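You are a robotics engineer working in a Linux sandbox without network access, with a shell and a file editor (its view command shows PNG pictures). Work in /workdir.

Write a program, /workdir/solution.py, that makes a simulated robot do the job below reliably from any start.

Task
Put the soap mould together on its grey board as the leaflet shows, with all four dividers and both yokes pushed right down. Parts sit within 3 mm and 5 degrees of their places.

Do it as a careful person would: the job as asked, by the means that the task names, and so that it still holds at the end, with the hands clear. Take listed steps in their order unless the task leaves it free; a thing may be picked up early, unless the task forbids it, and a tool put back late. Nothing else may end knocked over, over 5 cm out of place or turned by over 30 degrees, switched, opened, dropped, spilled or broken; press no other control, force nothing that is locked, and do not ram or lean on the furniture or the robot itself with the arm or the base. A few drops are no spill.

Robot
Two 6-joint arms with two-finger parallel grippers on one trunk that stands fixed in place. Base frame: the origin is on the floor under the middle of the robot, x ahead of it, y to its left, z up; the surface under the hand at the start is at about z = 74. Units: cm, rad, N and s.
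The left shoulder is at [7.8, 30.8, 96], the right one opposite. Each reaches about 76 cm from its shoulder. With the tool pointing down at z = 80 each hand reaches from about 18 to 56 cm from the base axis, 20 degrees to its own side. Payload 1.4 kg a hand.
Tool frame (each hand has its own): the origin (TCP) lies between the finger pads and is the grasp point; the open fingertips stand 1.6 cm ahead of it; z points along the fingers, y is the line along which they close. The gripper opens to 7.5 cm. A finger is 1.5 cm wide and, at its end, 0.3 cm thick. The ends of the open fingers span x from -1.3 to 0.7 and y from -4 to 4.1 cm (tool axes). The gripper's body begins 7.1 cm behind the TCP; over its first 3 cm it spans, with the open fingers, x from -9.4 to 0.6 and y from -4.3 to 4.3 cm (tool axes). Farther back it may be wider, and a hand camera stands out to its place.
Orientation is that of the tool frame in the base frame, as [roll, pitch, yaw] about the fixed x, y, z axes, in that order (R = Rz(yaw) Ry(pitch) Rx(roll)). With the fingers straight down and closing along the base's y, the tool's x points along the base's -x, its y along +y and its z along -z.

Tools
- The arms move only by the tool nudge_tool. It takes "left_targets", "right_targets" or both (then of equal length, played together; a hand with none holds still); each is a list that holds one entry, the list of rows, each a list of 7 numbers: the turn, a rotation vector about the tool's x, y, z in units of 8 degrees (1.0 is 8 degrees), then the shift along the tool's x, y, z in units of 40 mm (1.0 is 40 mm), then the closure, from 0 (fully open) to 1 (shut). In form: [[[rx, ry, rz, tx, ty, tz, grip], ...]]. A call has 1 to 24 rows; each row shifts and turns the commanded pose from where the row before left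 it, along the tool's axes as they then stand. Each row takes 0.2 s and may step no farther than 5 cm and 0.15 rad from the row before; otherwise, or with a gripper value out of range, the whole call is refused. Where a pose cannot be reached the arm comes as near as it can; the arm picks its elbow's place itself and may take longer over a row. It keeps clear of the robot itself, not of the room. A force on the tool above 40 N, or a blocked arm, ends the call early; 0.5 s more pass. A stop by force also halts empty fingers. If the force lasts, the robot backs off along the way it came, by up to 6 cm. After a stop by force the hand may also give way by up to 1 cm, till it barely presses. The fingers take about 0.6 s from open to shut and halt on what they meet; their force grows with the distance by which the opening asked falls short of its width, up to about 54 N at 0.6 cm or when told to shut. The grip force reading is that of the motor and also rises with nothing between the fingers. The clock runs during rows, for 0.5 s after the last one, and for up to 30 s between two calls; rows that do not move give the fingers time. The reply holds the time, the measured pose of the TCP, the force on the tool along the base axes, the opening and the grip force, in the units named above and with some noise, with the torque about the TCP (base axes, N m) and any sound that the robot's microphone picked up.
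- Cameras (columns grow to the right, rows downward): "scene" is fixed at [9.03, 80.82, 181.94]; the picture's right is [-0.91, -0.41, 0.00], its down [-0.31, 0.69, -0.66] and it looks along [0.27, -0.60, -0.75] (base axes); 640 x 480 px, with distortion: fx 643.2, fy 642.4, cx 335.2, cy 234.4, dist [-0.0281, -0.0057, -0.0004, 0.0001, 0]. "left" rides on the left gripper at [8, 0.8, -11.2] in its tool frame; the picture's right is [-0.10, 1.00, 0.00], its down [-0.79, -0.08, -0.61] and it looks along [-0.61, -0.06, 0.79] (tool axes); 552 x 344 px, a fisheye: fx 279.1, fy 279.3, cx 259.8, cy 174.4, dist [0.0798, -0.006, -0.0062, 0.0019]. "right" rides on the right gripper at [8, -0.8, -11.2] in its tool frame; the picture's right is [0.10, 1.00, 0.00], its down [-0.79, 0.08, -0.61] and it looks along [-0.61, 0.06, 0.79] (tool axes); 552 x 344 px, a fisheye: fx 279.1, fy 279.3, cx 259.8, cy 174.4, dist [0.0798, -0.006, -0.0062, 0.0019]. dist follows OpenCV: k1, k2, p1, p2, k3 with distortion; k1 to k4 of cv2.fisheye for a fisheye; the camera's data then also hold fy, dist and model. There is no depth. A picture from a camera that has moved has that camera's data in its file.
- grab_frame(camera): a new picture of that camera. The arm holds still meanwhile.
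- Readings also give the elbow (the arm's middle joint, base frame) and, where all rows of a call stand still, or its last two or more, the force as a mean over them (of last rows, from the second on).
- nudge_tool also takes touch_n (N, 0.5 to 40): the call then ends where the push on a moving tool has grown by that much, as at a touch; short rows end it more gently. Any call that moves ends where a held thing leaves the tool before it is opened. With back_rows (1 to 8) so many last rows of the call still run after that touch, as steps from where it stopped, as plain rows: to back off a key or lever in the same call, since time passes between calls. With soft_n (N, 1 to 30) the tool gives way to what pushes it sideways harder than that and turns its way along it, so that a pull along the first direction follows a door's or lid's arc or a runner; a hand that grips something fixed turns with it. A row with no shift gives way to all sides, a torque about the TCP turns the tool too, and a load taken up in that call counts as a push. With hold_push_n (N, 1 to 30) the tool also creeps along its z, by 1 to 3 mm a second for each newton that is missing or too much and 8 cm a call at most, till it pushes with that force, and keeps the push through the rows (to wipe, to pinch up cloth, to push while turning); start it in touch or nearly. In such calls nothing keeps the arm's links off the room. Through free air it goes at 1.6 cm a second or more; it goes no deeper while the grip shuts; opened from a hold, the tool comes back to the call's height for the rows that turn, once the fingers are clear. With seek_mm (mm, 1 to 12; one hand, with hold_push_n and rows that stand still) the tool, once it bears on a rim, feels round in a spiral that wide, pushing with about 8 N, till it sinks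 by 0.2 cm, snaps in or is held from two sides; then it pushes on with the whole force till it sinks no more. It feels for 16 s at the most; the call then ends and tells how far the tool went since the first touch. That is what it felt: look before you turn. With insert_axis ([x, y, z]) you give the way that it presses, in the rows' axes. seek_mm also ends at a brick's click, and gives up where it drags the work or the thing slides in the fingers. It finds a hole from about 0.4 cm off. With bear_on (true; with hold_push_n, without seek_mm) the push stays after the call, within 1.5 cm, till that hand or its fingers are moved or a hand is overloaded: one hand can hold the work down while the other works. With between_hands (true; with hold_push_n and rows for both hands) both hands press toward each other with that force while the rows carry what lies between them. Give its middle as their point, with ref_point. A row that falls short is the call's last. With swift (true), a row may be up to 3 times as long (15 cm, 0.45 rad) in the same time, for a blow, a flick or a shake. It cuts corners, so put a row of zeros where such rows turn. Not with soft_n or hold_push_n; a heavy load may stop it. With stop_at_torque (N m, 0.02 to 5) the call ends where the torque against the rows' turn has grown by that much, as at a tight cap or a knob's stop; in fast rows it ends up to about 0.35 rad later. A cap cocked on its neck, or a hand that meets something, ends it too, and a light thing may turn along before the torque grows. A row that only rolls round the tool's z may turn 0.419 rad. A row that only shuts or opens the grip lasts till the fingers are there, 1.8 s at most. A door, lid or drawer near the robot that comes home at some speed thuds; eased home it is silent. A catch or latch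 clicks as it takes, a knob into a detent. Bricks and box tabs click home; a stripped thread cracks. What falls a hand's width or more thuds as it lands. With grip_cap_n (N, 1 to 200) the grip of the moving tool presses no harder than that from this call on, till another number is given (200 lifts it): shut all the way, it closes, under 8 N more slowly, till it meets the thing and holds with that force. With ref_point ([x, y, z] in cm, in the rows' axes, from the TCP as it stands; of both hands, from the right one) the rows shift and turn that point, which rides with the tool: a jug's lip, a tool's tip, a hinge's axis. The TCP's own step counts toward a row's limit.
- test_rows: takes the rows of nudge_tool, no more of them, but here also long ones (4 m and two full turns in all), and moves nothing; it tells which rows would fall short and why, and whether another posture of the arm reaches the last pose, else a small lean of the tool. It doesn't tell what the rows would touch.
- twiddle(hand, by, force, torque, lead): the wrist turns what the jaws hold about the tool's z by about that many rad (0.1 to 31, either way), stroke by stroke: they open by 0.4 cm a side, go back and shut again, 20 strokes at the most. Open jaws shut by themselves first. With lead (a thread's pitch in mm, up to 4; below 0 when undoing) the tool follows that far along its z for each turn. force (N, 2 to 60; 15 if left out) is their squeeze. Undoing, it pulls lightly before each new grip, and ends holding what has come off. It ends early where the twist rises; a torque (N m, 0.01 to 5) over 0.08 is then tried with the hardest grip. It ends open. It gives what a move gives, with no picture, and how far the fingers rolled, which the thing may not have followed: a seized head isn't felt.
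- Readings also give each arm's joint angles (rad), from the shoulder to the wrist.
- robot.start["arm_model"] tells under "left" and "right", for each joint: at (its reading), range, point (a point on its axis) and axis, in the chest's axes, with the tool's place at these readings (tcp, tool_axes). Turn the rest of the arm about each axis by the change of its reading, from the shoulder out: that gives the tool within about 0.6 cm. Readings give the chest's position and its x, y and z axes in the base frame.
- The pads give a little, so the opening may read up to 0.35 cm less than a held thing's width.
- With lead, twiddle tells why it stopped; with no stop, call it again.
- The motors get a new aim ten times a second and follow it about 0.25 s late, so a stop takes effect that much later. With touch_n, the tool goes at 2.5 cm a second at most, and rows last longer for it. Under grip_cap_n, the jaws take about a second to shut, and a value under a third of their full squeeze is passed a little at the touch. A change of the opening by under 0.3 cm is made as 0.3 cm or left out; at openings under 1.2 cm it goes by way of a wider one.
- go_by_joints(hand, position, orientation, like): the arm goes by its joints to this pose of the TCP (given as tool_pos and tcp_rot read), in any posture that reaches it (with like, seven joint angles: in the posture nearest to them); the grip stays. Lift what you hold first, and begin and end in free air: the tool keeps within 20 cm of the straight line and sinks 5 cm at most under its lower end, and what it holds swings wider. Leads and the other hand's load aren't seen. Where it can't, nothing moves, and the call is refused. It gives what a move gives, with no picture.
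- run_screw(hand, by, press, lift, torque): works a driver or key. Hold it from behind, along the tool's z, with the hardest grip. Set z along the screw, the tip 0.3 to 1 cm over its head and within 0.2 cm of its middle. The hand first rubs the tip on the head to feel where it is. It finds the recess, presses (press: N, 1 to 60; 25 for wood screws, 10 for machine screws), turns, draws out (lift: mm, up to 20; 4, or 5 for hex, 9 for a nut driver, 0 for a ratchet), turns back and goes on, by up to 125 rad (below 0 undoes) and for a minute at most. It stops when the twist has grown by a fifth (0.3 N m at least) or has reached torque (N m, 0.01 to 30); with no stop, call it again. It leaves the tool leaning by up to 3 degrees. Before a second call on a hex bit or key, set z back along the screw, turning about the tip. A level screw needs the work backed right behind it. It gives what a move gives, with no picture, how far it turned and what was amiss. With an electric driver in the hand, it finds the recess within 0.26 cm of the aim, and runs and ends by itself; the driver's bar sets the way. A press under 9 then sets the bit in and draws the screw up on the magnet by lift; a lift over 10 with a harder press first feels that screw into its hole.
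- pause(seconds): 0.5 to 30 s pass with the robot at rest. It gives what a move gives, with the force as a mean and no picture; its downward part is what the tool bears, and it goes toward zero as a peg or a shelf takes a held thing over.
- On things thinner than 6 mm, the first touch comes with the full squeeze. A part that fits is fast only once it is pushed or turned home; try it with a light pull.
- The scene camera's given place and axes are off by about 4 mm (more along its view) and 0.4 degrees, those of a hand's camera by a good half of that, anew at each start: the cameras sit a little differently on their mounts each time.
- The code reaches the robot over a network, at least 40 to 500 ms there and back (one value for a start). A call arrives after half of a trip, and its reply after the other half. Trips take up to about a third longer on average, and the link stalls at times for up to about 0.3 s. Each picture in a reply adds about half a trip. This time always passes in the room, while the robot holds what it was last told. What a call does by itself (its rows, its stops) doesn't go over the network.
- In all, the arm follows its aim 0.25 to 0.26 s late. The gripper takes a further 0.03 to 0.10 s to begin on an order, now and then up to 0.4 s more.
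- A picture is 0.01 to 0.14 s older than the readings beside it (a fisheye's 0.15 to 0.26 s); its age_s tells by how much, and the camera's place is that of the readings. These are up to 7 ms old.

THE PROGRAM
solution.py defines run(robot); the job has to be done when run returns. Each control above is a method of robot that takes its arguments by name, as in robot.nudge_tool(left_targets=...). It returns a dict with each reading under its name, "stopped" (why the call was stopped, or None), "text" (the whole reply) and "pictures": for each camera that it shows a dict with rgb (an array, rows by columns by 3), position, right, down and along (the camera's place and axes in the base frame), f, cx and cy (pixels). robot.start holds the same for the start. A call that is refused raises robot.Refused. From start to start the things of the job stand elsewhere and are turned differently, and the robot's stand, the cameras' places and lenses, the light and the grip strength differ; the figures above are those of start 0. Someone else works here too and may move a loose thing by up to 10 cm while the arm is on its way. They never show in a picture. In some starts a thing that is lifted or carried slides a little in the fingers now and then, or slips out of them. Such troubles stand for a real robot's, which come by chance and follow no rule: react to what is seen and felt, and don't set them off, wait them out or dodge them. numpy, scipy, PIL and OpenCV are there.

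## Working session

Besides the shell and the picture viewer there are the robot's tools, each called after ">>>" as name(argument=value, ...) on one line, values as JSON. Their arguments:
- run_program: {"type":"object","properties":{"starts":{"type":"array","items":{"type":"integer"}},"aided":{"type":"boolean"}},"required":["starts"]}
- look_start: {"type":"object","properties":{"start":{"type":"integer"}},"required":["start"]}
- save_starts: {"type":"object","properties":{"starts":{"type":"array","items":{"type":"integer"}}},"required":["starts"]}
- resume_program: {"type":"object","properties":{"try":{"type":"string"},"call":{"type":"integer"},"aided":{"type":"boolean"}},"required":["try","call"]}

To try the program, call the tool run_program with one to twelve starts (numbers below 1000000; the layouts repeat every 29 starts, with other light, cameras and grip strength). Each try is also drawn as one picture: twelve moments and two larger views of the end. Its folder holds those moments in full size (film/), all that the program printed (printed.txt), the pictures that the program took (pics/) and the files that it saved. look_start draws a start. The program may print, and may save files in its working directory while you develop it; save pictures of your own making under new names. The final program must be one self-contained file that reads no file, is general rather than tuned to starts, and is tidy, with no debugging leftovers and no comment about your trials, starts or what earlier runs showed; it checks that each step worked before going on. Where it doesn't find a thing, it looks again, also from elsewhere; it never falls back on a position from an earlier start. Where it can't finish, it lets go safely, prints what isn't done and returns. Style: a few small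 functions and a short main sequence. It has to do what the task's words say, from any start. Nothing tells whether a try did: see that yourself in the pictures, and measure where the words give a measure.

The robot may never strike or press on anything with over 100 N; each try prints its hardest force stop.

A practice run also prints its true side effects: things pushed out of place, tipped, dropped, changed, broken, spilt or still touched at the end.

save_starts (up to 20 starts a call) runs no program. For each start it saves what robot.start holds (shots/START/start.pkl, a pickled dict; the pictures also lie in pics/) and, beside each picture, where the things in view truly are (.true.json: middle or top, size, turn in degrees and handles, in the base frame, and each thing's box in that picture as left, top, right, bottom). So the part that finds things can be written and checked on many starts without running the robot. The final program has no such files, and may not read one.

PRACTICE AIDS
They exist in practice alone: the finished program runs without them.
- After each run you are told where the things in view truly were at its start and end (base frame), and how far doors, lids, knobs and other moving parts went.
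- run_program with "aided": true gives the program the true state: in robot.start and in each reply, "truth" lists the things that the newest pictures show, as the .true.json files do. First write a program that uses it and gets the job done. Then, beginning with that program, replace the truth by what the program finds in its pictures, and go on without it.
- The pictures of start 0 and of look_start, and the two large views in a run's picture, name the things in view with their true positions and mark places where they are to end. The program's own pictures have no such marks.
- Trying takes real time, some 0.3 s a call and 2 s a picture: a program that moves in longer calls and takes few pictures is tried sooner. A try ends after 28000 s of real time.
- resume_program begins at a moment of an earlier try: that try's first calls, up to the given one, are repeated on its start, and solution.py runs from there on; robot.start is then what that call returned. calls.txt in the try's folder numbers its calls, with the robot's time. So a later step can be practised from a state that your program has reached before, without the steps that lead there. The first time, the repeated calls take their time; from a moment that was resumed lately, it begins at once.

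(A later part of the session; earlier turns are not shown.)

```bash
cd /workdir; ls; wc -l m/*.py; cat m/a_geometry.py m/b_vision.py
```

```text
__pycache__
build.sh
m
pics
runs
shots
solution.py
src
start0
tmp
  173 m/a_geometry.py
  133 m/b_vision.py
   96 m/c_belief.py
  125 m/d_arm.py
  147 m/e_search.py
   88 m/f_world.py
  101 m/g_plan.py
  130 m/h_survey.py
   98 m/i_choice.py
  101 m/j_pick.py
  163 m/k_insert.py
   68 m/l_main.py
 1423 total
"""Puts the soap mould together on its board.

The hand cameras find the board and the parts. Every picture also corrects a model of the arm
that took it, so that a held part can be set over its place to a fraction of a millimetre.
Lengths are in cm. World axes are the board's: x along it, y away from the robot, z up from the table.
"""
from collections import Counter, namedtuple
from contextlib import suppress
from itertools import permutations, product

import cv2
import numpy as np
from scipy import ndimage
from scipy.linalg import block_diag
from scipy.spatial.transform import Rotation

inv = np.linalg.inv
DEG = np.pi / 180
X, Y, Z = 0, 1, 2


class Trouble(Exception):
    """A step did not work out."""


# ---------------------------------------------------------------- poses (all may be stacked)

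def shift(*xyz):
    T = np.tile(np.eye(4), np.broadcast(*xyz).shape + (1, 1))
    T[..., X, 3], T[..., Y, 3], T[..., Z, 3] = xyz
    return T


def about(axis, angle):
    T = np.tile(np.eye(4), np.shape(angle) + (1, 1))
    i, j = (axis + 1) % 3, (axis + 2) % 3
    T[..., i, i] = T[..., j, j] = np.cos(angle)
    T[..., j, i], T[..., i, j] = np.sin(angle), -np.sin(angle)
    return T


def twist(v):
    """The pose with shift v[:3] and rotation vector v[3:]."""
    T = shift(v[..., 0], v[..., 1], v[..., 2])
    T[..., :3, :3] = Rotation.from_rotvec(v[..., 3:]).as_matrix()
    return T


def untwist(T):
    return np.concatenate([T[..., :3, 3], Rotation.from_matrix(T[..., :3, :3]).as_rotvec()], -1)


def flat(x, y, yaw, z=0.):
    return shift(x, y, z) @ about(Z, yaw)


def heading(T):
    return np.arctan2(T[..., Y, X], T[..., X, X])


def put(T, points):
    return points @ np.swapaxes(T[..., :3, :3], -1, -2) + T[..., None, :3, 3]


def length(v):
    return np.linalg.norm(v, axis=-1)


# ---------------------------------------------------------------- the arm, from its shoulder
# Joints: swing, shoulder, elbow, wrist pitch, wrist roll, tool turn.

SHOULDERS = {'right': (6, -30, 0), 'left': (6, 30, 0)}
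UPPER_ARM, FOREARM, WRIST = 26.4, np.hypot(24.5, 6), 7.4
ELBOW_BEND = np.arctan2(6, 24.5)
DOWN = about(Y, np.pi)
FLANGE = DOWN @ shift(4.4, 0, 16.63)
LOWEST = np.array([-2.4, -1.4, .35, -1.5, -1.45, -2.02])
HIGHEST = np.array([2.4, 1.9, 2.9, 1.5, 1.45, 2.02])


def wrist_pose(q):
    upper, fore, pitch = q[..., 1], q[..., 1] + q[..., 2] - ELBOW_BEND, q[..., 1:4].sum(-1) - np.pi
    out = 2 + UPPER_ARM * np.sin(upper) + FOREARM * np.sin(fore) - WRIST * np.sin(pitch)
    up = UPPER_ARM * np.cos(upper) + FOREARM * np.cos(fore) - WRIST * np.cos(pitch)
    return about(Z, q[..., 0]) @ shift(out, 0, up) @ about(Y, pitch)


def forward(q):
    return wrist_pose(q) @ about(X, q[..., 4]) @ about(Z, q[..., 5]) @ FLANGE


def backward(T, stretch=1):
    """The joint angles for a tool pose; NaN where it is too far away."""
    T = T @ inv(FLANGE)
    swing = np.arctan2(T[..., Y, 3], T[..., X, 3])
    M = about(Z, -swing) @ T
    pitch = np.arctan2(M[..., X, Z], M[..., Z, Z])
    out, up = M[..., X, 3] - 2 + WRIST * np.sin(pitch), M[..., Z, 3] + WRIST * np.cos(pitch)
    cosine = (out**2 + up**2 - UPPER_ARM**2 - FOREARM**2) / (2 * UPPER_ARM * FOREARM)
    bend = np.arccos(np.where(abs(cosine) <= stretch, np.clip(cosine, -1, 1), np.nan))
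    upper = np.arctan2(out, up) - np.arctan2(FOREARM * np.sin(bend), UPPER_ARM + FOREARM * np.cos(bend))
    elbow = bend + ELBOW_BEND
    roll, turn = -np.arcsin(np.clip(M[..., Y, Z], -1, 1)), np.arctan2(M[..., Y, X], M[..., Y, Y])
    return np.stack([swing, upper, elbow, pitch - upper - elbow + np.pi, roll, turn], -1)


def slack(q):
    """How far the nearest joint is from the end of its range (below zero: out of reach)."""
    return np.nan_to_num(np.minimum(q - LOWEST, HIGHEST - q).min(-1), nan=-1)


# A finger in slices: (z, lowest x, thickness); it reaches to x = 0.6 throughout.
FINGER = np.array([(1.6, -.7, .38), (0, -1.8, .66), (-1, -2.5, .86), (-3, -4, 1.68),
                   (-5, -6.2, 2.55), (-6, -9.4, 2.7), (-7.5, -9.4, 2.7)])
WIDE = 7.5


# ---------------------------------------------------------------- the things

TABLE, GREY, WHITE, WOOD, RED, BLUE, BROWN = range(7)


class Shape:
    """A solid made of boxes (x0, x1, y0, y1, z0, z1), each mirrored along x. Grooves face +y."""

    def __init__(self, name, colour, *boxes):
        self.name, self.colour = name, colour
        boxes = [b for x0, x1, *rest in boxes
                 for b in ([(-x1, x1, *rest)] if x0 == 0 else [(x0, x1, *rest), (-x1, -x0, *rest)])]
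        self.boxes = np.array(boxes, float).reshape(-1, 3, 2)
        self.bounds = np.stack([self.boxes[..., 0].min(0), self.boxes[..., 1].max(0)], -1)
        self.half_length, self.half_width, self.height = self.bounds[:, 1]
        self.points, self.tangents = self.edges()
        self.lines = np.unique(np.where(self.tangents, 99, self.points), axis=0, return_inverse=True)[1].ravel()

    def edges(self, step=.25):
        """Points along all edges, and the way each edge runs."""
        cuts = [np.unique(self.boxes[:, axis]) for axis in range(3)]
        cells = np.stack(np.meshgrid(*[(c[1:] + c[:-1]) / 2 for c in cuts], indexing='ij'), -1)[..., None, :]
        solid = np.pad(((cells > self.boxes[..., 0]) & (cells < self.boxes[..., 1])).all(-1).any(-1), 1)
        points, axes = [], []
        for a, b, c in (X, Y, Z), (Y, X, Z), (Z, X, Y):
            s = np.moveaxis(solid, a, 0)[1:-1]
            for i, j, k in np.argwhere(s[:, 1:, 1:] ^ s[:, :-1, 1:] ^ s[:, 1:, :-1] ^ s[:, :-1, :-1]):
                count = max(1, round((cuts[a][i + 1] - cuts[a][i]) / step))
                run = np.zeros((count, 3))
                run[:, a] = np.linspace(cuts[a][i], cuts[a][i + 1], 2 * count + 1)[1::2]
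                run[:, b], run[:, c] = cuts[b][j], cuts[c][k]
                points.append(run)
                axes += [a] * count
        return np.vstack(points), np.eye(3)[axes]


BOARD = Shape('board', GREY, (0, 15.15, -9, 9, 0, 1.4), (0, 10, 7.75, 9, 1.4, 2.57), (0, 10, -9, -7.75, 1.4, 2.57),
              (14.12, 15.15, 5.82, 9, 1.4, 2.57), (14.12, 15.15, -9, -5.82, 1.4, 2.57))
PLATE = Shape('plate', WHITE, (0, 9, -6, 6, 1.4, 2.2))
SIDE = Shape('side', WOOD, (0, 9, -.8, .8, 0, 5.5), (0, 11.33, -.8, .2, 0, 5.5), (10.55, 11.33, -.8, .8, 0, 5.5),
             (11.33, 14, -.8, .8, 0, 4.5), (13.08, 14, -.8, .8, 0, 5.5))
END = Shape('end', WOOD, (0, 6.55, -.7, .3, 0, 5.5), (.275, 6.55, -.7, .7, 0, 5.5))
LONG = Shape('long divider', WHITE, (0, 9.4, -.2, .2, 0, 2.22), (.275, 4.225, -.2, .2, 0, 4.5), (4.775, 9.4, -.2, .2, 0, 4.5))
CROSS = Shape('cross divider', BLUE, (0, 5.95, -.2, .2, 2.28, 4.5), (.275, 5.95, -.2, .2, 0, 4.5))
YOKE = Shape('yoke', RED, (0, 9.2, -.8, .8, 1.2, 3), (0, 5.98, -.8, .8, 0, 3), (7.75, 9.2, -.8, .8, 0, 3))

# Where the parts belong, in the leaflet's order.
SEATS = {SIDE: [flat(0, 6.875, np.pi, 1.4), flat(0, -6.875, 0, 1.4)],
         END: [flat(9.775, 0, 90 * DEG, 1.4), flat(-9.775, 0, -90 * DEG, 1.4)],
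         LONG: [flat(0, 0, 0, 2.2)],
         CROSS: [flat(x, 0, 90 * DEG, 2.2) for x in (0, -4.5, 4.5)],
         YOKE: [flat(x, 0, 90 * DEG, 4.7) for x in (-12.2, 12.2)]}
GROOVED, DIVIDERS = (SIDE, END), (LONG, CROSS)
RACK_FLOOR = .6


# ---------------------------------------------------------------- pictures

# Each colour as (log red/green, log blue/green, log brightness) beside the gripper's grey, and its spread.
HUES = np.array([[-.3, -.17, .75], [-.03, .05, .2], [0, -.03, 1.25], [.28, -.65, .7],
                 [.55, -.2, .1], [-1, .5, .4], [.4, -.38, 0]], np.float32)
SPREADS = np.array([[.1, .09, .45], [.07, .07, .35], [.07, .08, .35], [.1, .2, .5],
                    [.15, .12, .5], [.35, .2, .6], [.1, .12, .5]], np.float32)


def camera_pose(shot):
    T = shift(*shot['position'])
    T[:3, :3] = Rotation.from_matrix(np.column_stack([shot['right'], shot['down'], shot['along']])).as_matrix()
    return T


def sample(image, uv):
    """The image's values at these pixels (rows by columns by 2), zero outside."""
    uv = uv.astype(np.float32)
    return cv2.remap(image, uv[..., 0], uv[..., 1], cv2.INTER_LINEAR)


class Picture:
    """A hand camera's picture, with its colours told apart and the hand masked out."""

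    def __init__(self, shot, arm):
        self.arm, self.q, self.pose = arm, arm.q, None
        self.rgb = shot['rgb'].astype(np.float32)
        self.focus, self.centre = np.array([shot['f'], shot['fy']]), np.array([shot['cx'], shot['cy']])
        self.bulge = [*shot['dist'][::-1], 1]
        smooth = cv2.GaussianBlur(self.rgb, (0, 0), .6) + 2
        r, g, b = np.moveaxis(np.log(smooth / np.median(smooth[305:335, 200:330], (0, 1))), -1, 0)
        tone = np.stack([r - g, b - g, g], -1)
        odds = np.array([np.exp(-.5 * (((tone - h) / s)**2).sum(-1)) for h, s in zip(HUES, SPREADS)])
        self.clear = self.beside_hand(inv(arm.mount), arm.opening)
        self.colours = odds / (odds.sum(0) + 1e-3) * self.clear

    def pixels(self, points):
        aside = np.sqrt(points[..., X]**2 + points[..., Y]**2) + 1e-9
        angle = np.minimum(np.arctan2(aside, points[..., Z]), 1.4)
        return points[..., :2] * (angle * np.polyval(self.bulge, angle**2) / aside)[..., None] * self.focus + self.centre

    def rays(self, uv):
        xy = (uv - self.centre) / self.focus
        angle = radius = length(xy)[..., None] + 1e-9
        for _ in range(6):
            angle = radius / np.polyval(self.bulge, angle**2)
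        return np.concatenate([xy * np.sin(angle) / radius, np.cos(angle)], -1)

    def beside_hand(self, tool, opening):
        solids = [list(product((-9.4, .6), np.linspace(-5, 5, 5), (-5.7, -11)))]
        for side, i in product((-1, 1), range(len(FINGER) - 1)):
            solids.append([(x, side * (opening / 2 + y), z)
                           for z, x0, thick in FINGER[i:i + 2] for x in (x0, .6) for y in (0, thick)])
        clear = np.pad(np.ones(np.array(self.rgb.shape[:2]) - 2, np.uint8), 1)
        for corners in solids:
            cv2.fillConvexPoly(clear, cv2.convexHull(self.pixels(put(tool, np.array(corners))).astype(np.int32)), 0)
        return (ndimage.distance_transform_edt(clear) > 6).astype(np.float32)

    def at(self, image, points):
        """The values of one of this picture's layers where it shows these world points."""
        return sample(image, self.pixels(put(inv(self.pose), points)))


def cast(rays, scene):
    """For each ray from the camera: the distance to what it hits, that thing's index and a number for the face,
    which leaves the face's axis when divided by three."""
    depth, thing, face = np.full(len(rays), 1e3), np.full(len(rays), -1), np.zeros(len(rays), int)
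    for index, (shape, pose) in enumerate(scene):
        eye, ways = inv(pose)[:3, 3], rays @ pose[:3, :3] + 1e-12
        a, b = (shape.bounds[:, 0] - eye) / ways, (shape.bounds[:, 1] - eye) / ways
        near = np.flatnonzero(np.minimum(a, b).max(1) < np.maximum(a, b).min(1))
        for box in shape.boxes:
            a, b = (box[:, 0] - eye) / ways[near], (box[:, 1] - eye) / ways[near]
            enter, axis = np.minimum(a, b).max(1), np.minimum(a, b).argmax(1)
            hit = (enter > 0) & (enter < np.maximum(a, b).min(1)) & (enter < depth[near])
            i, enter, axis = near[hit], enter[hit], axis[hit]
            depth[i], thing[i] = enter, index
            face[i] = 9000 * index + axis + 3 * np.round(50 * (eye[axis] + enter * ways[i, axis]))
    return depth, thing, face


class Edges:
    """The edge points of a scene (shapes, posed in camera axes) that a picture should show."""

    def __init__(self, picture, scene, wanted):
        owner = np.concatenate([np.full(len(scene[i][0].points), i) for i in wanted])
        own = np.vstack([scene[i][0].points for i in wanted])
        spots = np.vstack([put(scene[i][1], scene[i][0].points) for i in wanted])
        ways = np.vstack([scene[i][0].tangents @ scene[i][1][:3, :3].T for i in wanted])
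        uv = picture.pixels(spots)
        along = picture.pixels(spots + .01 * ways) - uv
        normal = along[:, ::-1] * [1, -1] / (length(along)[:, None] + 1e-9)
        keep = np.flatnonzero((sample(picture.clear, uv[None])[0] > .99) & (length(spots) < 60))
        keep = keep[cast(spots[keep] / length(spots[keep])[:, None], scene)[0] > length(spots[keep]) - .03]
        beside = uv[keep, None] + normal[keep, None] * np.array([-2.2, -.15, .15, 2.2])[:, None]
        _, thing, face = cast(picture.rays(beside).reshape(-1, 3), scene)
        face, colour = face.reshape(-1, 4), np.array([s.colour for s, _ in scene] + [TABLE])[thing].reshape(-1, 4)
        self.crisp, self.outline = [(v[:, 0] == v[:, 1]) & (v[:, 1] != v[:, 2]) & (v[:, 2] == v[:, 3])
                                    for v in (face, colour)]
        self.owner, self.points, self.uv, self.normal = owner[keep], own[keep], uv[keep], normal[keep]
        self.sides = colour[:, 1:3]
        on_top = 1 * (face[:, 1:3] % 3 == Z)  # the narrow top of a blue divider is its brightest face
        self.brighter = (self.sides == BLUE).all(1) * (on_top[:, 1] - on_top[:, 0])
        line = np.concatenate([scene[i][0].lines + 1000 * i for i in wanted])[keep]
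        self.weight = np.minimum(1, length(along[keep]) * 8) * 4 / np.sqrt(np.bincount(line, self.crisp)[line] + 1)

    def find(self, picture, reach):
        """How far along its normal each point's edge really lies, and the weight of that finding."""
        if not len(self.uv):
            return np.zeros(0), np.zeros(0)
        step = .5 if reach > 3 else .25
        pad, row = int(2 / step), np.arange(len(self.uv))
        ticks = np.arange(-reach - 2, reach + 2.01, step)
        lines = self.uv[:, None] + self.normal[:, None] * ticks[:, None]
        colours = np.array([sample(layer, lines) for layer in picture.colours])
        lead = colours[self.sides[:, 0], row] - colours[self.sides[:, 1], row]
        change, ticks = lead[:, :-2 * pad] - lead[:, 2 * pad:], ticks[pad:-pad]
        nearness = np.exp(-.5 * (ticks / reach)**2) * (sample(picture.clear, lines)[:, pad:-pad] > .5)
        if reach > 3:
            best = (change * nearness).argmax(1)
            return ticks[best], self.weight * self.outline * ((change * nearness)[row, best] > .5)
        along = self.normal[:, None, ::-1] * [1, -1]
        shade = sum(sample(picture.rgb, lines + k * along) for k in (-1, 0, 1)) / 3
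        rise = shade[:, pad + 3:3 - pad] - shade[:, pad - 3:-3 - pad]
        slope = length(rise) * (self.brighter[:, None] * rise.sum(-1) >= 0)
        best = (slope * nearness).argmax(1)
        peak = slope[row, best]
        crest = np.maximum(slope - .6 * peak[:, None], 0) * (abs(ticks - ticks[best, None]) < 1.6)
        found = (self.crisp & (peak > 9) & (abs(ticks[best]) < reach)
                 & ((self.sides[:, 0] == self.sides[:, 1]) | (change[row, best] > .2)))
        return crest @ ticks / (crest.sum(1) + 1e-9), self.weight * found * np.minimum(1, peak / 30)**2
```

```bash
cd /workdir; cat m/c_belief.py m/d_arm.py
```

```text
# ---------------------------------------------------------------- what is known, and how well

def spread(cm, degrees):
    """Standard deviations for a pose: three shifts and three turns."""
    return np.r_[np.broadcast_to(cm, 3), np.broadcast_to(degrees, 3) * DEG]


class Belief:
    """All unknown numbers with their covariance: a Kalman filter's state."""

    def __init__(self):
        self.x, self.P = np.zeros(0), np.zeros((0, 0))

    def add(self, sigma):
        self.x, self.P = np.r_[self.x, 0 * sigma], block_diag(self.P, np.diag(sigma**2))
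        return np.arange(len(self.x) - len(sigma), len(self.x))

    def fade(self, at, sigma, keep=0.):
        self.x[at] *= keep
        self.P[at] *= keep
        self.P[:, at] *= keep
        self.loosen(at, sigma * np.sqrt(1 - keep**2))

    def loosen(self, at, sigma):
        self.P[at, at] += sigma**2


class Thing:
    """A body whose pose the pictures refine. While an arm holds it, that pose is in the tool's axes."""

    def __init__(self, belief, shape, pose, sigma, seat=None):
        self.belief, self.shape, self.at = belief, shape, belief.add(sigma)
        self.origin, self.holder, self.seat = pose, None, seat
        self.shown, self.match, self.failures = 0, 0., []

    def reset(self, pose, sigma, holder=None):
        self.origin, self.holder = pose, holder
        self.belief.fade(self.at, sigma)

    def loosen(self, sigma):
        self.belief.loosen(self.at, sigma)

    def own_pose(self, x=None):
        change = twist((self.belief.x if x is None else x)[..., self.at])
        return change @ self.origin if self.holder else self.origin @ change

    def pose(self, x=None):
        return self.holder.tool(x=x) @ self.own_pose(x) if self.holder else self.own_pose(x)


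STANDING = spread((.5, .5, .02), (.2, .1, 3))
FIXED = spread(1e-3, 1e-3)


def findings(picture, scene, wanted, reach):
    """Edge points as lines in the picture: owner, own coordinates, line normal, line offset, weight."""
    edges = Edges(picture, scene, wanted)
    offset, weight = edges.find(picture, reach)
    return edges, (edges.owner, edges.points, edges.normal, (edges.normal * edges.uv).sum(1) + offset, weight)


def misses(picture, poses, lines):
    """How many pixels each point lies off its line, and how that changes with the pose matrix of its owner."""
    owner, points, normal, offset, _ = lines
    points = np.c_[points, np.ones(len(points))]
    spots = np.einsum('nij,nj->ni', poses[owner, :3], points)
    across = (picture.pixels(spots + 1e-4 * np.eye(4, 3, -1)[:, None]) * normal).sum(-1)
    return across[0] - offset, (((across[1:] - across[0]).T / 1e-4)[:, :, None] * points[:, None]).reshape(-1, 12)


def adjust(picture, poses_for, x, prior, lines, scale):
    """Robust Gauss-Newton steps that bring the edge points onto their lines. Gives the state and its information."""
    mean, information = prior
    for _ in range(3):
        poses = poses_for(x + 1e-5 * np.eye(len(x) + 1, len(x), -1))
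        slopes = (poses[:, 1:, :3] - poses[:, :1, :3]).reshape(len(poses), len(x), 12) / 1e-5
        miss, gain = misses(picture, poses[:, 0], lines)
        J = np.zeros((len(miss), len(x)))
        for i in np.unique(lines[0]):
            J[lines[0] == i] = gain[lines[0] == i] @ slopes[i].T
        weight = lines[-1] / (1 + (miss / scale)**2)**2 / max(2 * scale, 1)**2
        H = information + J.T @ (J * weight[:, None])
        x = x - np.linalg.solve(H, information @ (x - mean) + J.T @ (weight * miss))
    return x, H


def fit(picture, shapes, poses_for, x, prior, wanted, reach):
    """Fits the state to a picture, from coarse to fine. Also gives, by shape, the edge points due and the share found."""
    for reach in [r for r in (30, 20, 12, 6, 3) if r <= reach] + [2, 2]:
        edges, lines = findings(picture, list(zip(shapes, poses_for(x))), wanted, reach)
        x, H = adjust(picture, poses_for, x, prior, lines, reach / (2.5 if reach > 3 else 4))
    good = (abs(misses(picture, poses_for(x), lines)[0]) < .8) & (lines[-1] > 0)
    due = np.bincount(edges.owner, edges.crisp, len(shapes))
    return x, H, due, np.bincount(edges.owner, good, len(shapes)) / np.maximum(due, 1)


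# ---------------------------------------------------------------- an arm

FLEX = spread(.08, .2)
LAG = np.array([.3, .9, .6, .55, .52, .5]) * DEG  # how far friction keeps each moving joint behind its aim


class Arm:
    """Moves one arm, and maps its joint readings to where its tool truly is."""

    def __init__(self, robot, name, stand):
        self.robot, self.name, self.stand, self.belief = robot, name, stand, stand.belief
        self.shoulder = shift(*np.add(SHOULDERS[name], robot.start['chest position']))
        self.offsets = self.belief.add(np.full(6, 3 * DEG))
        self.sag = self.belief.add(np.array([.9, .3]) * DEG)
        self.footing = self.belief.add(spread(1, 1.2))
        self.mounting = self.belief.add(spread(.2, .25))
        self.flex = self.belief.add(FLEX)
        self.read(robot.start)
        self.mount = inv(self.shoulder @ forward(self.q)) @ camera_pose(robot.start['pictures'][name])
        self.rest = backward(about(Z, 15 * DEG * (name == 'left')) @ shift(20, 0, 5) @ DOWN)
        self.aim, self.lead, self.q_seen = self.q, 0, self.q
        self.gap, self.load, self.tied = WIDE, None, False

    def root(self, x):
        return self.stand.pose(x) @ self.shoulder @ twist(x[..., self.footing])

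    def errors(self, q, x):
        levers = FOREARM * np.sin(q[..., 1] + q[..., 2] - ELBOW_BEND), UPPER_ARM * np.sin(q[..., 1])
        sag = x[..., self.sag] * np.stack([sum(levers) / 40 - 1, levers[0] / 20 - 1], -1)
        return x[..., self.offsets] + sag @ np.eye(2, 6, 1)

    def tool(self, q=None, x=None):
        q, x = self.q if q is None else q, self.belief.x if x is None else x
        return self.root(x) @ forward(q + self.errors(q, x)) @ twist(x[..., self.flex])

    def camera(self, q, x):
        return self.tool(q, x) @ self.mount @ twist(x[..., self.mounting])

    def joints(self, tool):
        """The readings at which the tool truly has this pose."""
        x = self.belief.x
        true = backward(inv(self.root(x)) @ tool @ inv(twist(x[self.flex])))
        return true - self.errors(true - self.errors(true, x), x)

    def read(self, reply):
        tool = shift(*reply[self.name + '_tool_pos'])
        tool[:3, :3] = Rotation.from_euler('xyz', reply[self.name + '_tcp_rot']).as_matrix()
        self.q, self.opening = backward(inv(self.shoulder) @ tool, 2), reply[self.name + '_gripper_width']

    def play(self, aims):
        """Commands these joint angles, one a row."""
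        for first in range(0, len(aims), 24):
            batch = np.vstack([self.aim, aims[first:first + 24]])
            steps = untwist(inv(forward(batch[:-1])) @ forward(batch[1:]))
            rows = np.c_[steps[:, 3:] / (8 * DEG), steps[:, :3] / 4, np.full(len(steps), 1 - self.gap / WIDE)]
            try:
                reply = self.robot.nudge_tool(**{self.name + '_targets': [rows.tolist()]})
            except self.robot.Refused as refusal:
                raise Trouble(f'the {self.name} arm refused a move') from refusal
            self.aim = batch[-1]
            self.read(reply)
            if reply['stopped'] or 'out of reach' in reply['text']:
                self.resume()
                raise Trouble(f'the {self.name} arm was stopped')

    def resume(self):
        """After a stop the commanded pose is unknown; an absolute move to where the tool is makes it known."""
        self.aim, tool = self.q, self.shoulder @ forward(self.q)
        position, orientation = tool[:3, 3].tolist(), Rotation.from_matrix(tool[:3, :3]).as_euler('xyz').tolist()
        with suppress(self.robot.Refused):
            self.read(self.robot.go_by_joints(hand=self.name, position=position, orientation=orientation))

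    def follow(self, path, pace=3., free=True):
        """Runs through these joint readings at this many cm a row, leading each joint by its lag.
        What the joints then miss in free air is taken partly as an error of the command."""
        aims, start = [self.aim], self.q
        for goal in path:
            way = np.clip((goal - start) / (.1 * DEG), -1, 1)
            self.lead = LAG * way + .5 * self.lead * (1 - abs(way))
            if abs(start + self.lead - aims[-1]).max() > .3 * DEG:
                aims.extend(stride(aims[-1], start + self.lead, 4))
            aims.extend(stride(start + self.lead, goal + self.lead, pace))
            start = goal
        self.play(np.array(aims[1:]))
        miss = untwist(inv(forward(start)) @ forward(self.q)) / spread(.6, 1.2)
        self.aim = self.aim + .4 * free * (self.q - start) / max(1, length(miss))

    def glide(self, *tools, pace=1., free=True):
        """Moves the tool through these poses along straight lines."""
        poses = [self.tool()]
        for tool in tools:
            step = untwist(inv(poses[-1]) @ tool)
            poses.extend(poses[-1] @ twist(np.linspace(0, 1, int(length(step[:3]) / 1.2) + 2)[1:, None] * step))
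        path = self.joints(np.array(poses[1:]))
        if slack(path).min() < -.03:
            raise Trouble(f'the {self.name} arm does not reach')
        self.follow(path, pace, free)

    def rise(self, height):
        """Lifts the tool straight up, as far as it reaches."""
        tools = shift(0, 0, np.linspace(0, height, 21)) @ self.tool()
        self.glide(tools[max(0, np.cumprod(slack(self.joints(tools)) > .01).sum() - 1)])

    def set_gap(self, gap):
        self.gap = gap
        self.follow([self.q], free=False)

    def picture(self):
        self.read(self.robot.pause(seconds=.5))
        return Picture(self.robot.grab_frame(camera=self.name)['pictures'][self.name], self)

    def relax(self, q):
        """What a picture told about the arm's flex holds less the farther the arm has moved since."""
        self.belief.fade(self.flex, FLEX, np.exp(-length(q - self.q_seen) / .5 - .002))
        self.q_seen = q


def stride(start, goal, pace):
    """Joint angles from start (left out) to goal, at most this many cm (or 2 degrees for each cm) apart."""
    fine = forward(np.linspace(start, goal, 9))
    steps = untwist(inv(fine[:-1]) @ fine[1:])
    count = np.ceil(8 * max(length(steps[:, :3]).max(), length(steps[:, 3:]).max() / (2 * DEG), 1e-6) / pace)
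    return np.linspace(start, goal, int(count) + 1)[1:]
```

```bash
cd /workdir; cat m/i_choice.py m/j_pick.py
```

```text
# ---------------------------------------------------------------- choosing what to do next

# How far from its near end the fingers may take a part and how far below its top (best first), and their play on letting go.
HOLDS = {SIDE: ((9, 7.5, 6), (2, 1.2, .4), 1.6), END: ((4.8, 3.3), (2.2, 1.3, .4), 1.6), LONG: ((5.6, 4.3), (1.2, .6), 1.2),
         CROSS: ((2.4, 1.7), (1.2, .6), 1.2), YOKE: ((6, 5), (.7, 0), .35)}
# The heights over its seat at which a part can catch on its way down, and which parts take it.
LEDGES = {SIDE: [1.15], END: [5.5], LONG: [4.7], CROSS: [4.7, 2.25], YOKE: [2.2, 1.2]}
RECEIVERS = {SIDE: None, END: SIDE, LONG: END, CROSS: LONG, YOKE: SIDE}
HOVER, SLANT = 5, 4 * DEG
# Ways to come down on a part: the hand's sideways lean, the play between the fingers, and how awkward that is.
APPROACHES = [(tip * DEG, play + abs(tip) / 25, abs(tip) / 7 + 4 - 2 * play)
              for play in (2, 1.1) for tip in (0, -10, 10, -20, 20)]
Move = namedtuple('Move', 'cost part arm grasp tip gap goal seat')


def grasps(shape):
    """Tool poses in a part's axes, and how awkward each is."""
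    spots, depths, _ = HOLDS[shape]
    flip, spot, depth, lean = np.array(list(product((0, 180), range(len(spots)), range(len(depths)), range(-20, 41, 5)))).T
    tcp = shift(np.take(spots, spot) - shape.half_length, 0, shape.height - np.take(depths, depth))
    return about(Z, flip * DEG) @ tcp @ about(Y, -lean * DEG) @ DOWN, .6 * spot + 2 * depth + ((lean - 7) / 15)**2


def tipped(pose, tip):
    """The pose leant about the x axis through its own origin."""
    origin = shift(*np.moveaxis(pose[..., :3, 3], -1, 0))
    return origin @ about(X, tip) @ inv(origin) @ pose


def strain(world, arm, part, tools, rise, play):
    """How hard it is for the hand to be at each of these poses and to rise from it; infinite where it can't."""
    q = arm.joints(np.array([tools, shift(0, 0, rise) @ tools]))
    stretched = np.exp(-((q[..., 2] - ELBOW_BEND) / .45)**2)
    cost = np.where(slack(q) > .04, 3 * np.exp(-slack(q) / .1) + 4 * stretched, np.inf).sum(0)
    fine = np.isfinite(cost)
    room = clearance(world, arm, q[:, fine], hand_balls(2 * part.shape.half_width + play, .75), [part]).min(0)
    cost[fine] += np.where(room > -.05, 3 * np.exp(-room / .4), np.inf)
    return cost


def shelves(world, part):
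    """Poses in which a part can stand on the plate while the grip is changed."""
    poses = np.array([flat(0, y, yaw * DEG, PLATE.height) for y in (0, -2, 2) for yaw in range(-180, 180, 10)])
    ends = put(poses, load_balls(part.shape, shift(0, 0, 0))[:, :3])
    beside = [box_distance(put(inv(p.pose()), ends), p.shape.bounds) for p in world.parts if p.seat is not None]
    return poses[np.min(beside + [6.1 - abs(ends[..., Y])], (0, 2)) > 1.3]


def ways_in(shape, seat):
    """Poses in which a part may be put into its seat, and how awkward each is. A side may lean, for more reach."""
    if shape is SIDE:
        tips = np.array([0, 3, 5, 7])
        return tipped(seat, tips * DEG), .8 * tips
    flips = np.array([0] if shape is END else [0, np.pi])
    return seat @ about(Z, flips), 0 * flips


def moves(world, part, seats):
    """The best first move toward each seat: straight there, or to the plate for a change of grip."""
    shape, arms = part.shape, [arm for arm in world.arms if arm.tied]
    holds, awkward = grasps(shape)

    def strains(tools, rise, play):
        return np.array([strain(world, arm, part, tools, rise, play) for arm in arms])

    picks = np.array([strains(part.pose() @ tipped(holds, tip), HOVER, play) + extra for tip, play, extra in APPROACHES])
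    for failure in part.failures:
        picks[:, arms.index(failure.arm)] += 5 * np.exp(-np.linalg.norm(holds - failure.grasp, axis=(1, 2)))
    take, found, stops = (picks.min(0) + awkward)[:, None], [], None
    for seat in seats:
        goals, extra = ways_in(shape, seat)
        place = np.max([strains(goals[:, None] @ holds @ about(Y, -slant), LEDGES[shape][0] + 1.5, HOLDS[shape][2])
                        for slant in {0, SLANT * (shape is SIDE)}], 0) + extra[:, None]
        cost = take + place
        if cost.min() > 12 and shape in GROOVED:
            if stops is None:
                stops = shelves(world, part)
                there = strains(stops[:, None] @ holds, HOVER, 2)
            detour = take + there + (there + awkward + place.min(1)[:, None]).min((0, 2))[:, None] + 10
            if detour.size and detour.min() < cost.min():
                cost, goals, seat = detour, stops, None
        a, g, h = np.unravel_index(cost.argmin(), cost.shape)
        tip, play, _ = APPROACHES[picks[:, a, h].argmin()]
        found.append(Move(cost.min(), part, arms[a], holds[h], tip, 2 * shape.half_width + play, goals[g], seat))
    return found


def next_move(world, shape):
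    """The move toward the first free seat, with the loose parts shared out among the free seats in the easiest way."""
    seats = free_seats(world, shape)
    table = [moves(world, p, seats) for p in world.parts if p.shape is shape and p.seat is None]
    shares = [[table[i][j] for j, i in enumerate(order)] for order in permutations(range(len(table)))]
    best = min(shares, key=lambda share: sum(min(m.cost, 99) for m in share) + .01 * min(share[0].cost, 99))
    if np.isinf(best[0].cost):
        raise Trouble(f'no way to bring a {shape.name} to its place')
    return best[0]


# ---------------------------------------------------------------- picking up

IN_HAND = spread((.2, .05, .12), (.5, 1.5, .5))
CREEP = spread((.015, .003, .015), (.02, .4, .02))
SLID = spread((.25, .01, .5), (.1, 5, .1))
SLIDES = np.array([(0, 0, 0)] + list(product(np.arange(-4, 5) / 10, np.arange(-15, 4) / 10, np.arange(-20, 21) * .7 * DEG)))


def rate_slides(world, picture, part):
    """Ways in which the held part may have slid, and how much better each explains the picture than no slide."""
    things, eye, own = world.board + world.parts, inv(picture.pose), part.own_pose()
    slides = np.c_[SLIDES[:, :2] @ own[:3, ::2].T, np.outer(SLIDES[:, 2], (0, 1, 0))]
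    edges = Edges(picture, [(t.shape, eye @ t.pose()) for t in things], [things.index(part)])
    if edges.crisp.sum() < 4:
        return slides, np.zeros(len(slides))
    tensor = edge_tensor(cv2.GaussianBlur(picture.rgb, (0, 0), .8))
    tensor /= cv2.dilate(tensor[..., 0] + tensor[..., 1], np.ones((5, 5)))[..., None] + 8**2
    uv = picture.pixels(put(eye @ part.holder.tool() @ twist(slides) @ own, edges.points[edges.crisp]))
    (nx, ny), weight = edges.normal[edges.crisp].T, edges.weight[edges.crisp]
    crosswise = abs(ny) > .7
    weight /= np.where(crosswise, max(weight @ crosswise, 8), 2 * max(weight @ ~crosswise, 8))
    support = (sample(tensor, uv) * np.c_[nx * nx, ny * ny, 2 * nx * ny]).sum(-1) @ weight
    return slides, support - support[0] - .03 * length(slides / SLID)**2


def refit_load(world, picture, part, slides):
    """Fits the held part anew from each of these slides, and keeps the fit that matches best."""
    part.loosen(SLID)
    known, trials = world.belief.x, []
    for slide in slides:
        world.belief.x = known.copy()
        world.belief.x[part.at] += slide
        world.learn(picture, 6, 0)
        trials.append((part.match - .1 * length(slide[:3]), world.belief.x))
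    world.belief.x = max(trials, key=lambda trial: trial[0])[1]
    world.learn(picture, 3)
    note('  SLID', (world.belief.x - known)[part.at] / spread(1, 1), len(slides), part.shown, round(part.match, 2))  # dev


def watch_load(world, arm, touching=False):
    """Finds out how the part now sits in the fingers. In free air, a slide has to show against two backgrounds."""
    part, support = arm.load, 0
    part.loosen(CREEP * (3 if touching else 1))
    for other in world.parts:
        other.loosen(SEATED / 3 * (other.seat is not None))
    for needed in (.3,) if touching else (.2, .4):
        if needed == .4:
            arm.rise(1.5)
        picture = arm.picture()
        world.learn(picture, 12)
        slides, rating = rate_slides(world, picture, part)
        support, lost = support + rating, part.shown > 25 and part.match < .5
        note('  load', part.shown, round(part.match, 2), 'open', arm.opening, untwist(part.own_pose() @ inv(part.origin)) / spread(1, 1), round(rating.max(), 2))  # dev
        if support.max() < needed and not lost:
            return
    drops = np.outer((.4, .9, 1.4, 1.9, 2.5) if lost else (), np.r_[-part.own_pose()[:3, Z], 0, 0, 0])
    refit_load(world, picture, part, [slides[support.argmax()], *drops])
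    if part.shown > 25 and part.match < .33:
        raise Trouble(f'the {part.shape.name} has slid too far in the fingers')


def check_view(world, arm, sure):
    """Takes a picture with an empty hand, and forgets the loose parts that are not where they should be."""
    for part in world.parts:
        part.loosen(standing(part.shape) / (2 if part is sure else 10) if part.seat is None else SEATED / 2)
    world.learn(arm.picture(), 20)
    gone = [p for p in world.parts if p.seat is None and (p.match < .4 if p is sure else p.match < .1 and p.shown > 60)]
    for part in gone:
        note('  GONE', part.shape.name, part.shown, part.match)  # dev
        world.forget(part)
    if gone:
        raise Trouble(f'the {gone[0].shape.name} is not where it was')


def pick(world, move):
    part, arm = move.part, move.arm
    arm.gap = move.gap
    grip = part.pose() @ tipped(move.grasp, move.tip)
    call_up(world, arm, arm.joints(shift(0, 0, HOVER) @ grip))
    for _ in range(3):
        check_view(world, arm, part)
        note('  seen', part.shown, round(part.match, 2), untwist(inv(grip) @ part.pose() @ tipped(move.grasp, move.tip)) / spread(1, 1))  # dev
        grip = part.pose() @ tipped(move.grasp, move.tip)
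        if length((arm.tool() - grip)[:2, 3]) < .4:
            break
        arm.glide(shift(0, 0, HOVER) @ grip)
    arm.glide(grip, free=False)
    note('  down', untwist(inv(grip) @ arm.tool()) / spread(1, 1))  # dev
    if (arm.tool() - grip)[Z, 3] < .8:
        arm.set_gap(0)
    if abs(arm.opening + .07 - 2 * part.shape.half_width) > .2:
        arm.set_gap(move.gap)
        arm.rise(HOVER)
        raise Trouble(f'the fingers did not get hold of the {part.shape.name}')
    off = untwist(inv(grip) @ arm.tool()) * (1, 0, 1, 0, 1, 0)
    part.reset(inv(move.grasp @ twist(off)), IN_HAND, arm)
    arm.load, part.seat = part, None
    arm.rise(5.5)
    watch_load(world, arm)
```

```bash
cd /workdir; cat m/k_insert.py m/l_main.py
```

```text
# ---------------------------------------------------------------- putting in

SEATED = spread((.06, .06, .03), (.8, .2, .3))
LET_GO = spread((.1, .1, .25), (2, 1, .7))
INSPECTION = [(0, -3, 0), (5, 0, 40), (-5, 0, -40)]
SEARCH = [(0, 0), (0, 0), (0, 0), (0, .05), (0, -.05), (.08, 0), (-.08, 0), (0, .1), (0, -.1), (0, 0), (.17, 0), (-.17, 0)]


def feet(shape, pose):
    """Both ends of a part's lower edge."""
    return put(pose, np.outer((-1, 1), (shape.half_length, 0, 0)))


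def level(pose):
    return flat(*pose[:2, 3], heading(pose), pose[Z, 3])


def misfit(part, goal):
    """How far each end of the part's lower edge is from the goal: along, across and up."""
    return ((feet(part.shape, part.pose()) - feet(part.shape, goal)) @ level(goal)[:3, :3]).T


def place_of(world, move):
    """The move's goal, shifted and turned as the parts that take this one really sit."""
    shape = move.part.shape
    takers = [p for p in world.parts if p.shape is RECEIVERS[shape] and p.seat is not None]
    if not takers:
        return move.goal
    ends = []
    for end in feet(shape, shift(0, 0, LEDGES[shape][0]) @ move.goal):
        taker = min(takers, key=lambda p: length(p.seat[:3, 3] - end))
        ends.append(put(taker.pose() @ inv(taker.seat), end[None])[0])
    (x, y, _), (dx, dy, _) = np.mean(ends, 0), ends[1] - ends[0]
    return flat(x, y, np.arctan2(dy, dx), move.goal[Z, 3])


def carry(arm, goals, heights, free=True):
    """Takes the load to these heights over these goals, one after the other."""
    arm.glide(*shift(0, 0, np.array(heights)) @ goals @ inv(arm.load.own_pose()), pace=.3, free=free)


def lined_up(part, goal, height):
    along, across, up = misfit(part, goal)
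    leeway = 2 if part.shape is SIDE else 1
    return abs(along.mean()) < .08 * leeway and abs(across).max() < .05 and abs(up - height).max() < .25 * leeway


def line_up(world, move, offset, height):
    """Brings the load over its place. Friction lets the joints land a little differently each time, so it comes
    down anew till the readings, and then a picture, show it in line."""
    for _ in range(3):
        goal = place_of(world, move) @ offset
        for _ in range(4):
            carry(move.arm, goal, [height + .5, height])
            note('    miss', misfit(move.part, goal).ravel()[1:] * 10)  # dev
            if lined_up(move.part, goal, height):
                break
        watch_load(world, move.arm)
        goal = place_of(world, move) @ offset
        note('    SEEN', misfit(move.part, goal).ravel()[1:] * 10)  # dev
        if lined_up(move.part, goal, height):
            break
    return goal


def sink(arm, goal, heights, give):
    """Lowers the load step by step, till something holds it up by more than this."""
    for height in heights:
        carry(arm, goal, [height], free=False)
        note('  sink', round(height, 2), misfit(arm.load, goal).ravel()[1:] * 10)  # dev
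        if misfit(arm.load, goal)[Z].mean() > height + give:
            break


def dip(world, move, offset, ledge):
    goal = line_up(world, move, offset, ledge + .35 + .02 * move.part.shape.half_length)
    sink(move.arm, goal, (ledge - .65, ledge - 1.3), .45)


def hook_in(world, move, offset, ledge):
    """Lowers a side with its near end first and leans that end on its stop and its rail, so that the rest is in line."""
    near = np.sign(move.grasp[X, 3])
    corner = shift(near * SIDE.half_length, 0, 0)
    slant = shift(-.5 * near, .1, 0) @ corner @ about(Y, near * SLANT) @ inv(corner)
    start = line_up(world, move, offset @ slant, ledge + .6)
    goal = start @ inv(slant) @ shift(.45 * near, -.15, 0)
    carry(move.arm, np.array([start, start @ shift(.9 * near, -.25, 0), goal, goal]), [.15, .15, .3, -.5], free=False)
    note('  hook', misfit(move.part, place_of(world, move)).ravel()[1:] * 10)  # dev


def is_past(move, ledge):
    return misfit(move.part, move.goal)[Z].max() < ledge - (.55 if move.part.shape is SIDE else .68)


def pass_ledge(world, move, ledge):
    """Dips the load past a ledge; where it catches, lifts it and tries again, later a little aside."""
    part, arm = move.part, move.arm
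    for along, across in SEARCH:
        (hook_in if part.shape is SIDE else dip)(world, move, shift(along, across, 0), ledge)
        watch_load(world, arm, touching=True)
        note('  DIP', ledge, misfit(part, place_of(world, move)).ravel()[1:] * 10, along, across)  # dev
        if is_past(move, ledge):
            return
        arm.rise(max(.3, ledge + .5 + .02 * part.shape.half_length - misfit(part, move.goal)[Z].min()))
    raise Trouble(f'the {part.shape.name} does not go in')


def let_go(world, arm, play, pose, seat=None):
    part, arm.load = arm.load, None
    part.reset(pose, LET_GO)
    part.seat = seat
    arm.set_gap(2 * part.shape.half_width + play)
    arm.rise(HOVER)
    check_view(world, arm, part)
    for p in world.parts:  # dev
        if p.seat is not None: note('  LEFT', p.shape.name, p.shown, round(p.match, 2), untwist(inv(p.seat) @ p.pose()) / spread(.1, 1))  # dev


def at_home(part):
    return abs(misfit(part, part.seat)).max() < .3


def confirm(world, parts):
    """Looks at these parts from several sides. One that is not right down in its seat counts as loose again."""
    pictures, unseen = look_round(world, INSPECTION), parts
    for reach, caught in (3, 0), (12, 0), (12, 1):
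        if unseen:
            for part in unseen:
                part.reset(shift(0, 0, caught * LEDGES[part.shape][-1]) @ part.seat, LET_GO)
            examine(world, pictures, unseen, reach, .03)
            shares = examine(world, pictures, unseen, 3, 1)
            for p, share in zip(unseen, shares): note('  CONFIRM', p.shape.name, round(share, 2), misfit(p, p.seat).ravel()[1:] * 10)  # dev
            unseen = [part for part, share in zip(unseen, shares) if share < .5]
    for part in reversed(parts):
        if part in unseen:
            world.forget(part)
            raise Trouble(f'the {part.shape.name} is not seen in its place')
        if not at_home(part):
            part.seat = None
            raise Trouble(f'the {part.shape.name} is not right down in its place')


def insert(world, move):
    part, arm, ledges = move.part, move.arm, LEDGES[move.part.shape]
    travel(world, arm, arm.joints(shift(0, 0, ledges[0] + 1.7) @ move.goal @ inv(part.own_pose())))
    watch_load(world, arm)
    for ledge in ledges:
        if not is_past(move, ledge):
            pass_ledge(world, move, ledge)
    sink(arm, place_of(world, move), np.arange(-.7, ledges[-1] - 1.3, 1.3)[::-1], 1.2)
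    note('  DOWN', misfit(part, move.goal).ravel()[1:] * 10)  # dev
    let_go(world, arm, HOLDS[part.shape][2], move.seat, move.seat)
    if part.match < .4 or not at_home(part):
        confirm(world, [part])


def set_down(world, arm, goal):
    travel(world, arm, arm.joints(shift(0, 0, 3) @ goal @ inv(arm.load.own_pose())))
    watch_load(world, arm)
    sink(arm, goal, (1, .3, -.3), .45)
    let_go(world, arm, 2, level(arm.load.pose()))


# ---------------------------------------------------------------- the job

def free_hand(world, arm, origin):
    """After trouble, puts a part that is still held back where it came from, or else down where it is."""
    part = arm.load
    arm.read(arm.robot.pause(seconds=.7))
    note('DROPPED' if arm.opening < .15 else 'BACK', part.pose()[:3, 3], arm.opening)  # dev
    if arm.opening > .15:
        part.reset(part.origin @ shift(0, 0, -4), IN_HAND, arm)  # it may have slid, and hang this much lower
        with suppress(Trouble):
            arm.rise(max(0, 7 - part.pose()[Z, 3]))
            travel(world, arm, arm.joints(shift(0, 0, 1.5) @ origin @ inv(part.own_pose())))
        with suppress(Trouble):
            sink(arm, level(part.pose()), -np.arange(1, 30), 1)
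    with suppress(Trouble):
        let_go(world, arm, 2, flat(*part.pose()[:2, 3], heading(part.pose()), RACK_FLOOR * (part.shape in DIVIDERS)))


def advance(world):
    """Does the next step of the job. Tells whether the mould is complete."""
    if missing(world):
        search(world)
    shapes = [shape for shape in SEATS if free_seats(world, shape)]
    if not shapes:
        confirm(world, [p for shape in SEATS for p in world.parts if p.shape is shape])
        return True
    move = next_move(world, shapes[0])
    note(describe(move))  # dev
    origin = move.part.pose()
    try:
        pick(world, move)
        if move.seat is None:
            set_down(world, move.arm, move.goal)
        else:
            insert(world, move)
    except Trouble:
        move.part.failures.append(move)
        if move.arm.load:
            free_hand(world, move.arm, origin)
        raise
    return False


def assemble(world):
    troubles = []
    for _ in range(40):
        try:
            if advance(world):
                return
        except Trouble as trouble:
            note('TROUBLE', trouble)  # dev
            print(f'Trying again: {trouble}.')
            troubles.append(str(trouble))
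            if troubles[-3:] == 3 * troubles[-1:] and 'search' in troubles[-1] or len(troubles) > 11:
                break
    raise Trouble('still to be put in: ' + ', '.join(shape.name for shape in SEATS for _ in free_seats(world, shape)))


def run(robot):
    world = World(robot)
    try:
        take_stock(world)
        assemble(world)
        print('The mould is together.')
    except Trouble as trouble:
        print(f'Not done: {trouble}.')
    with suppress(Trouble):
        park(world, *world.arms)
```

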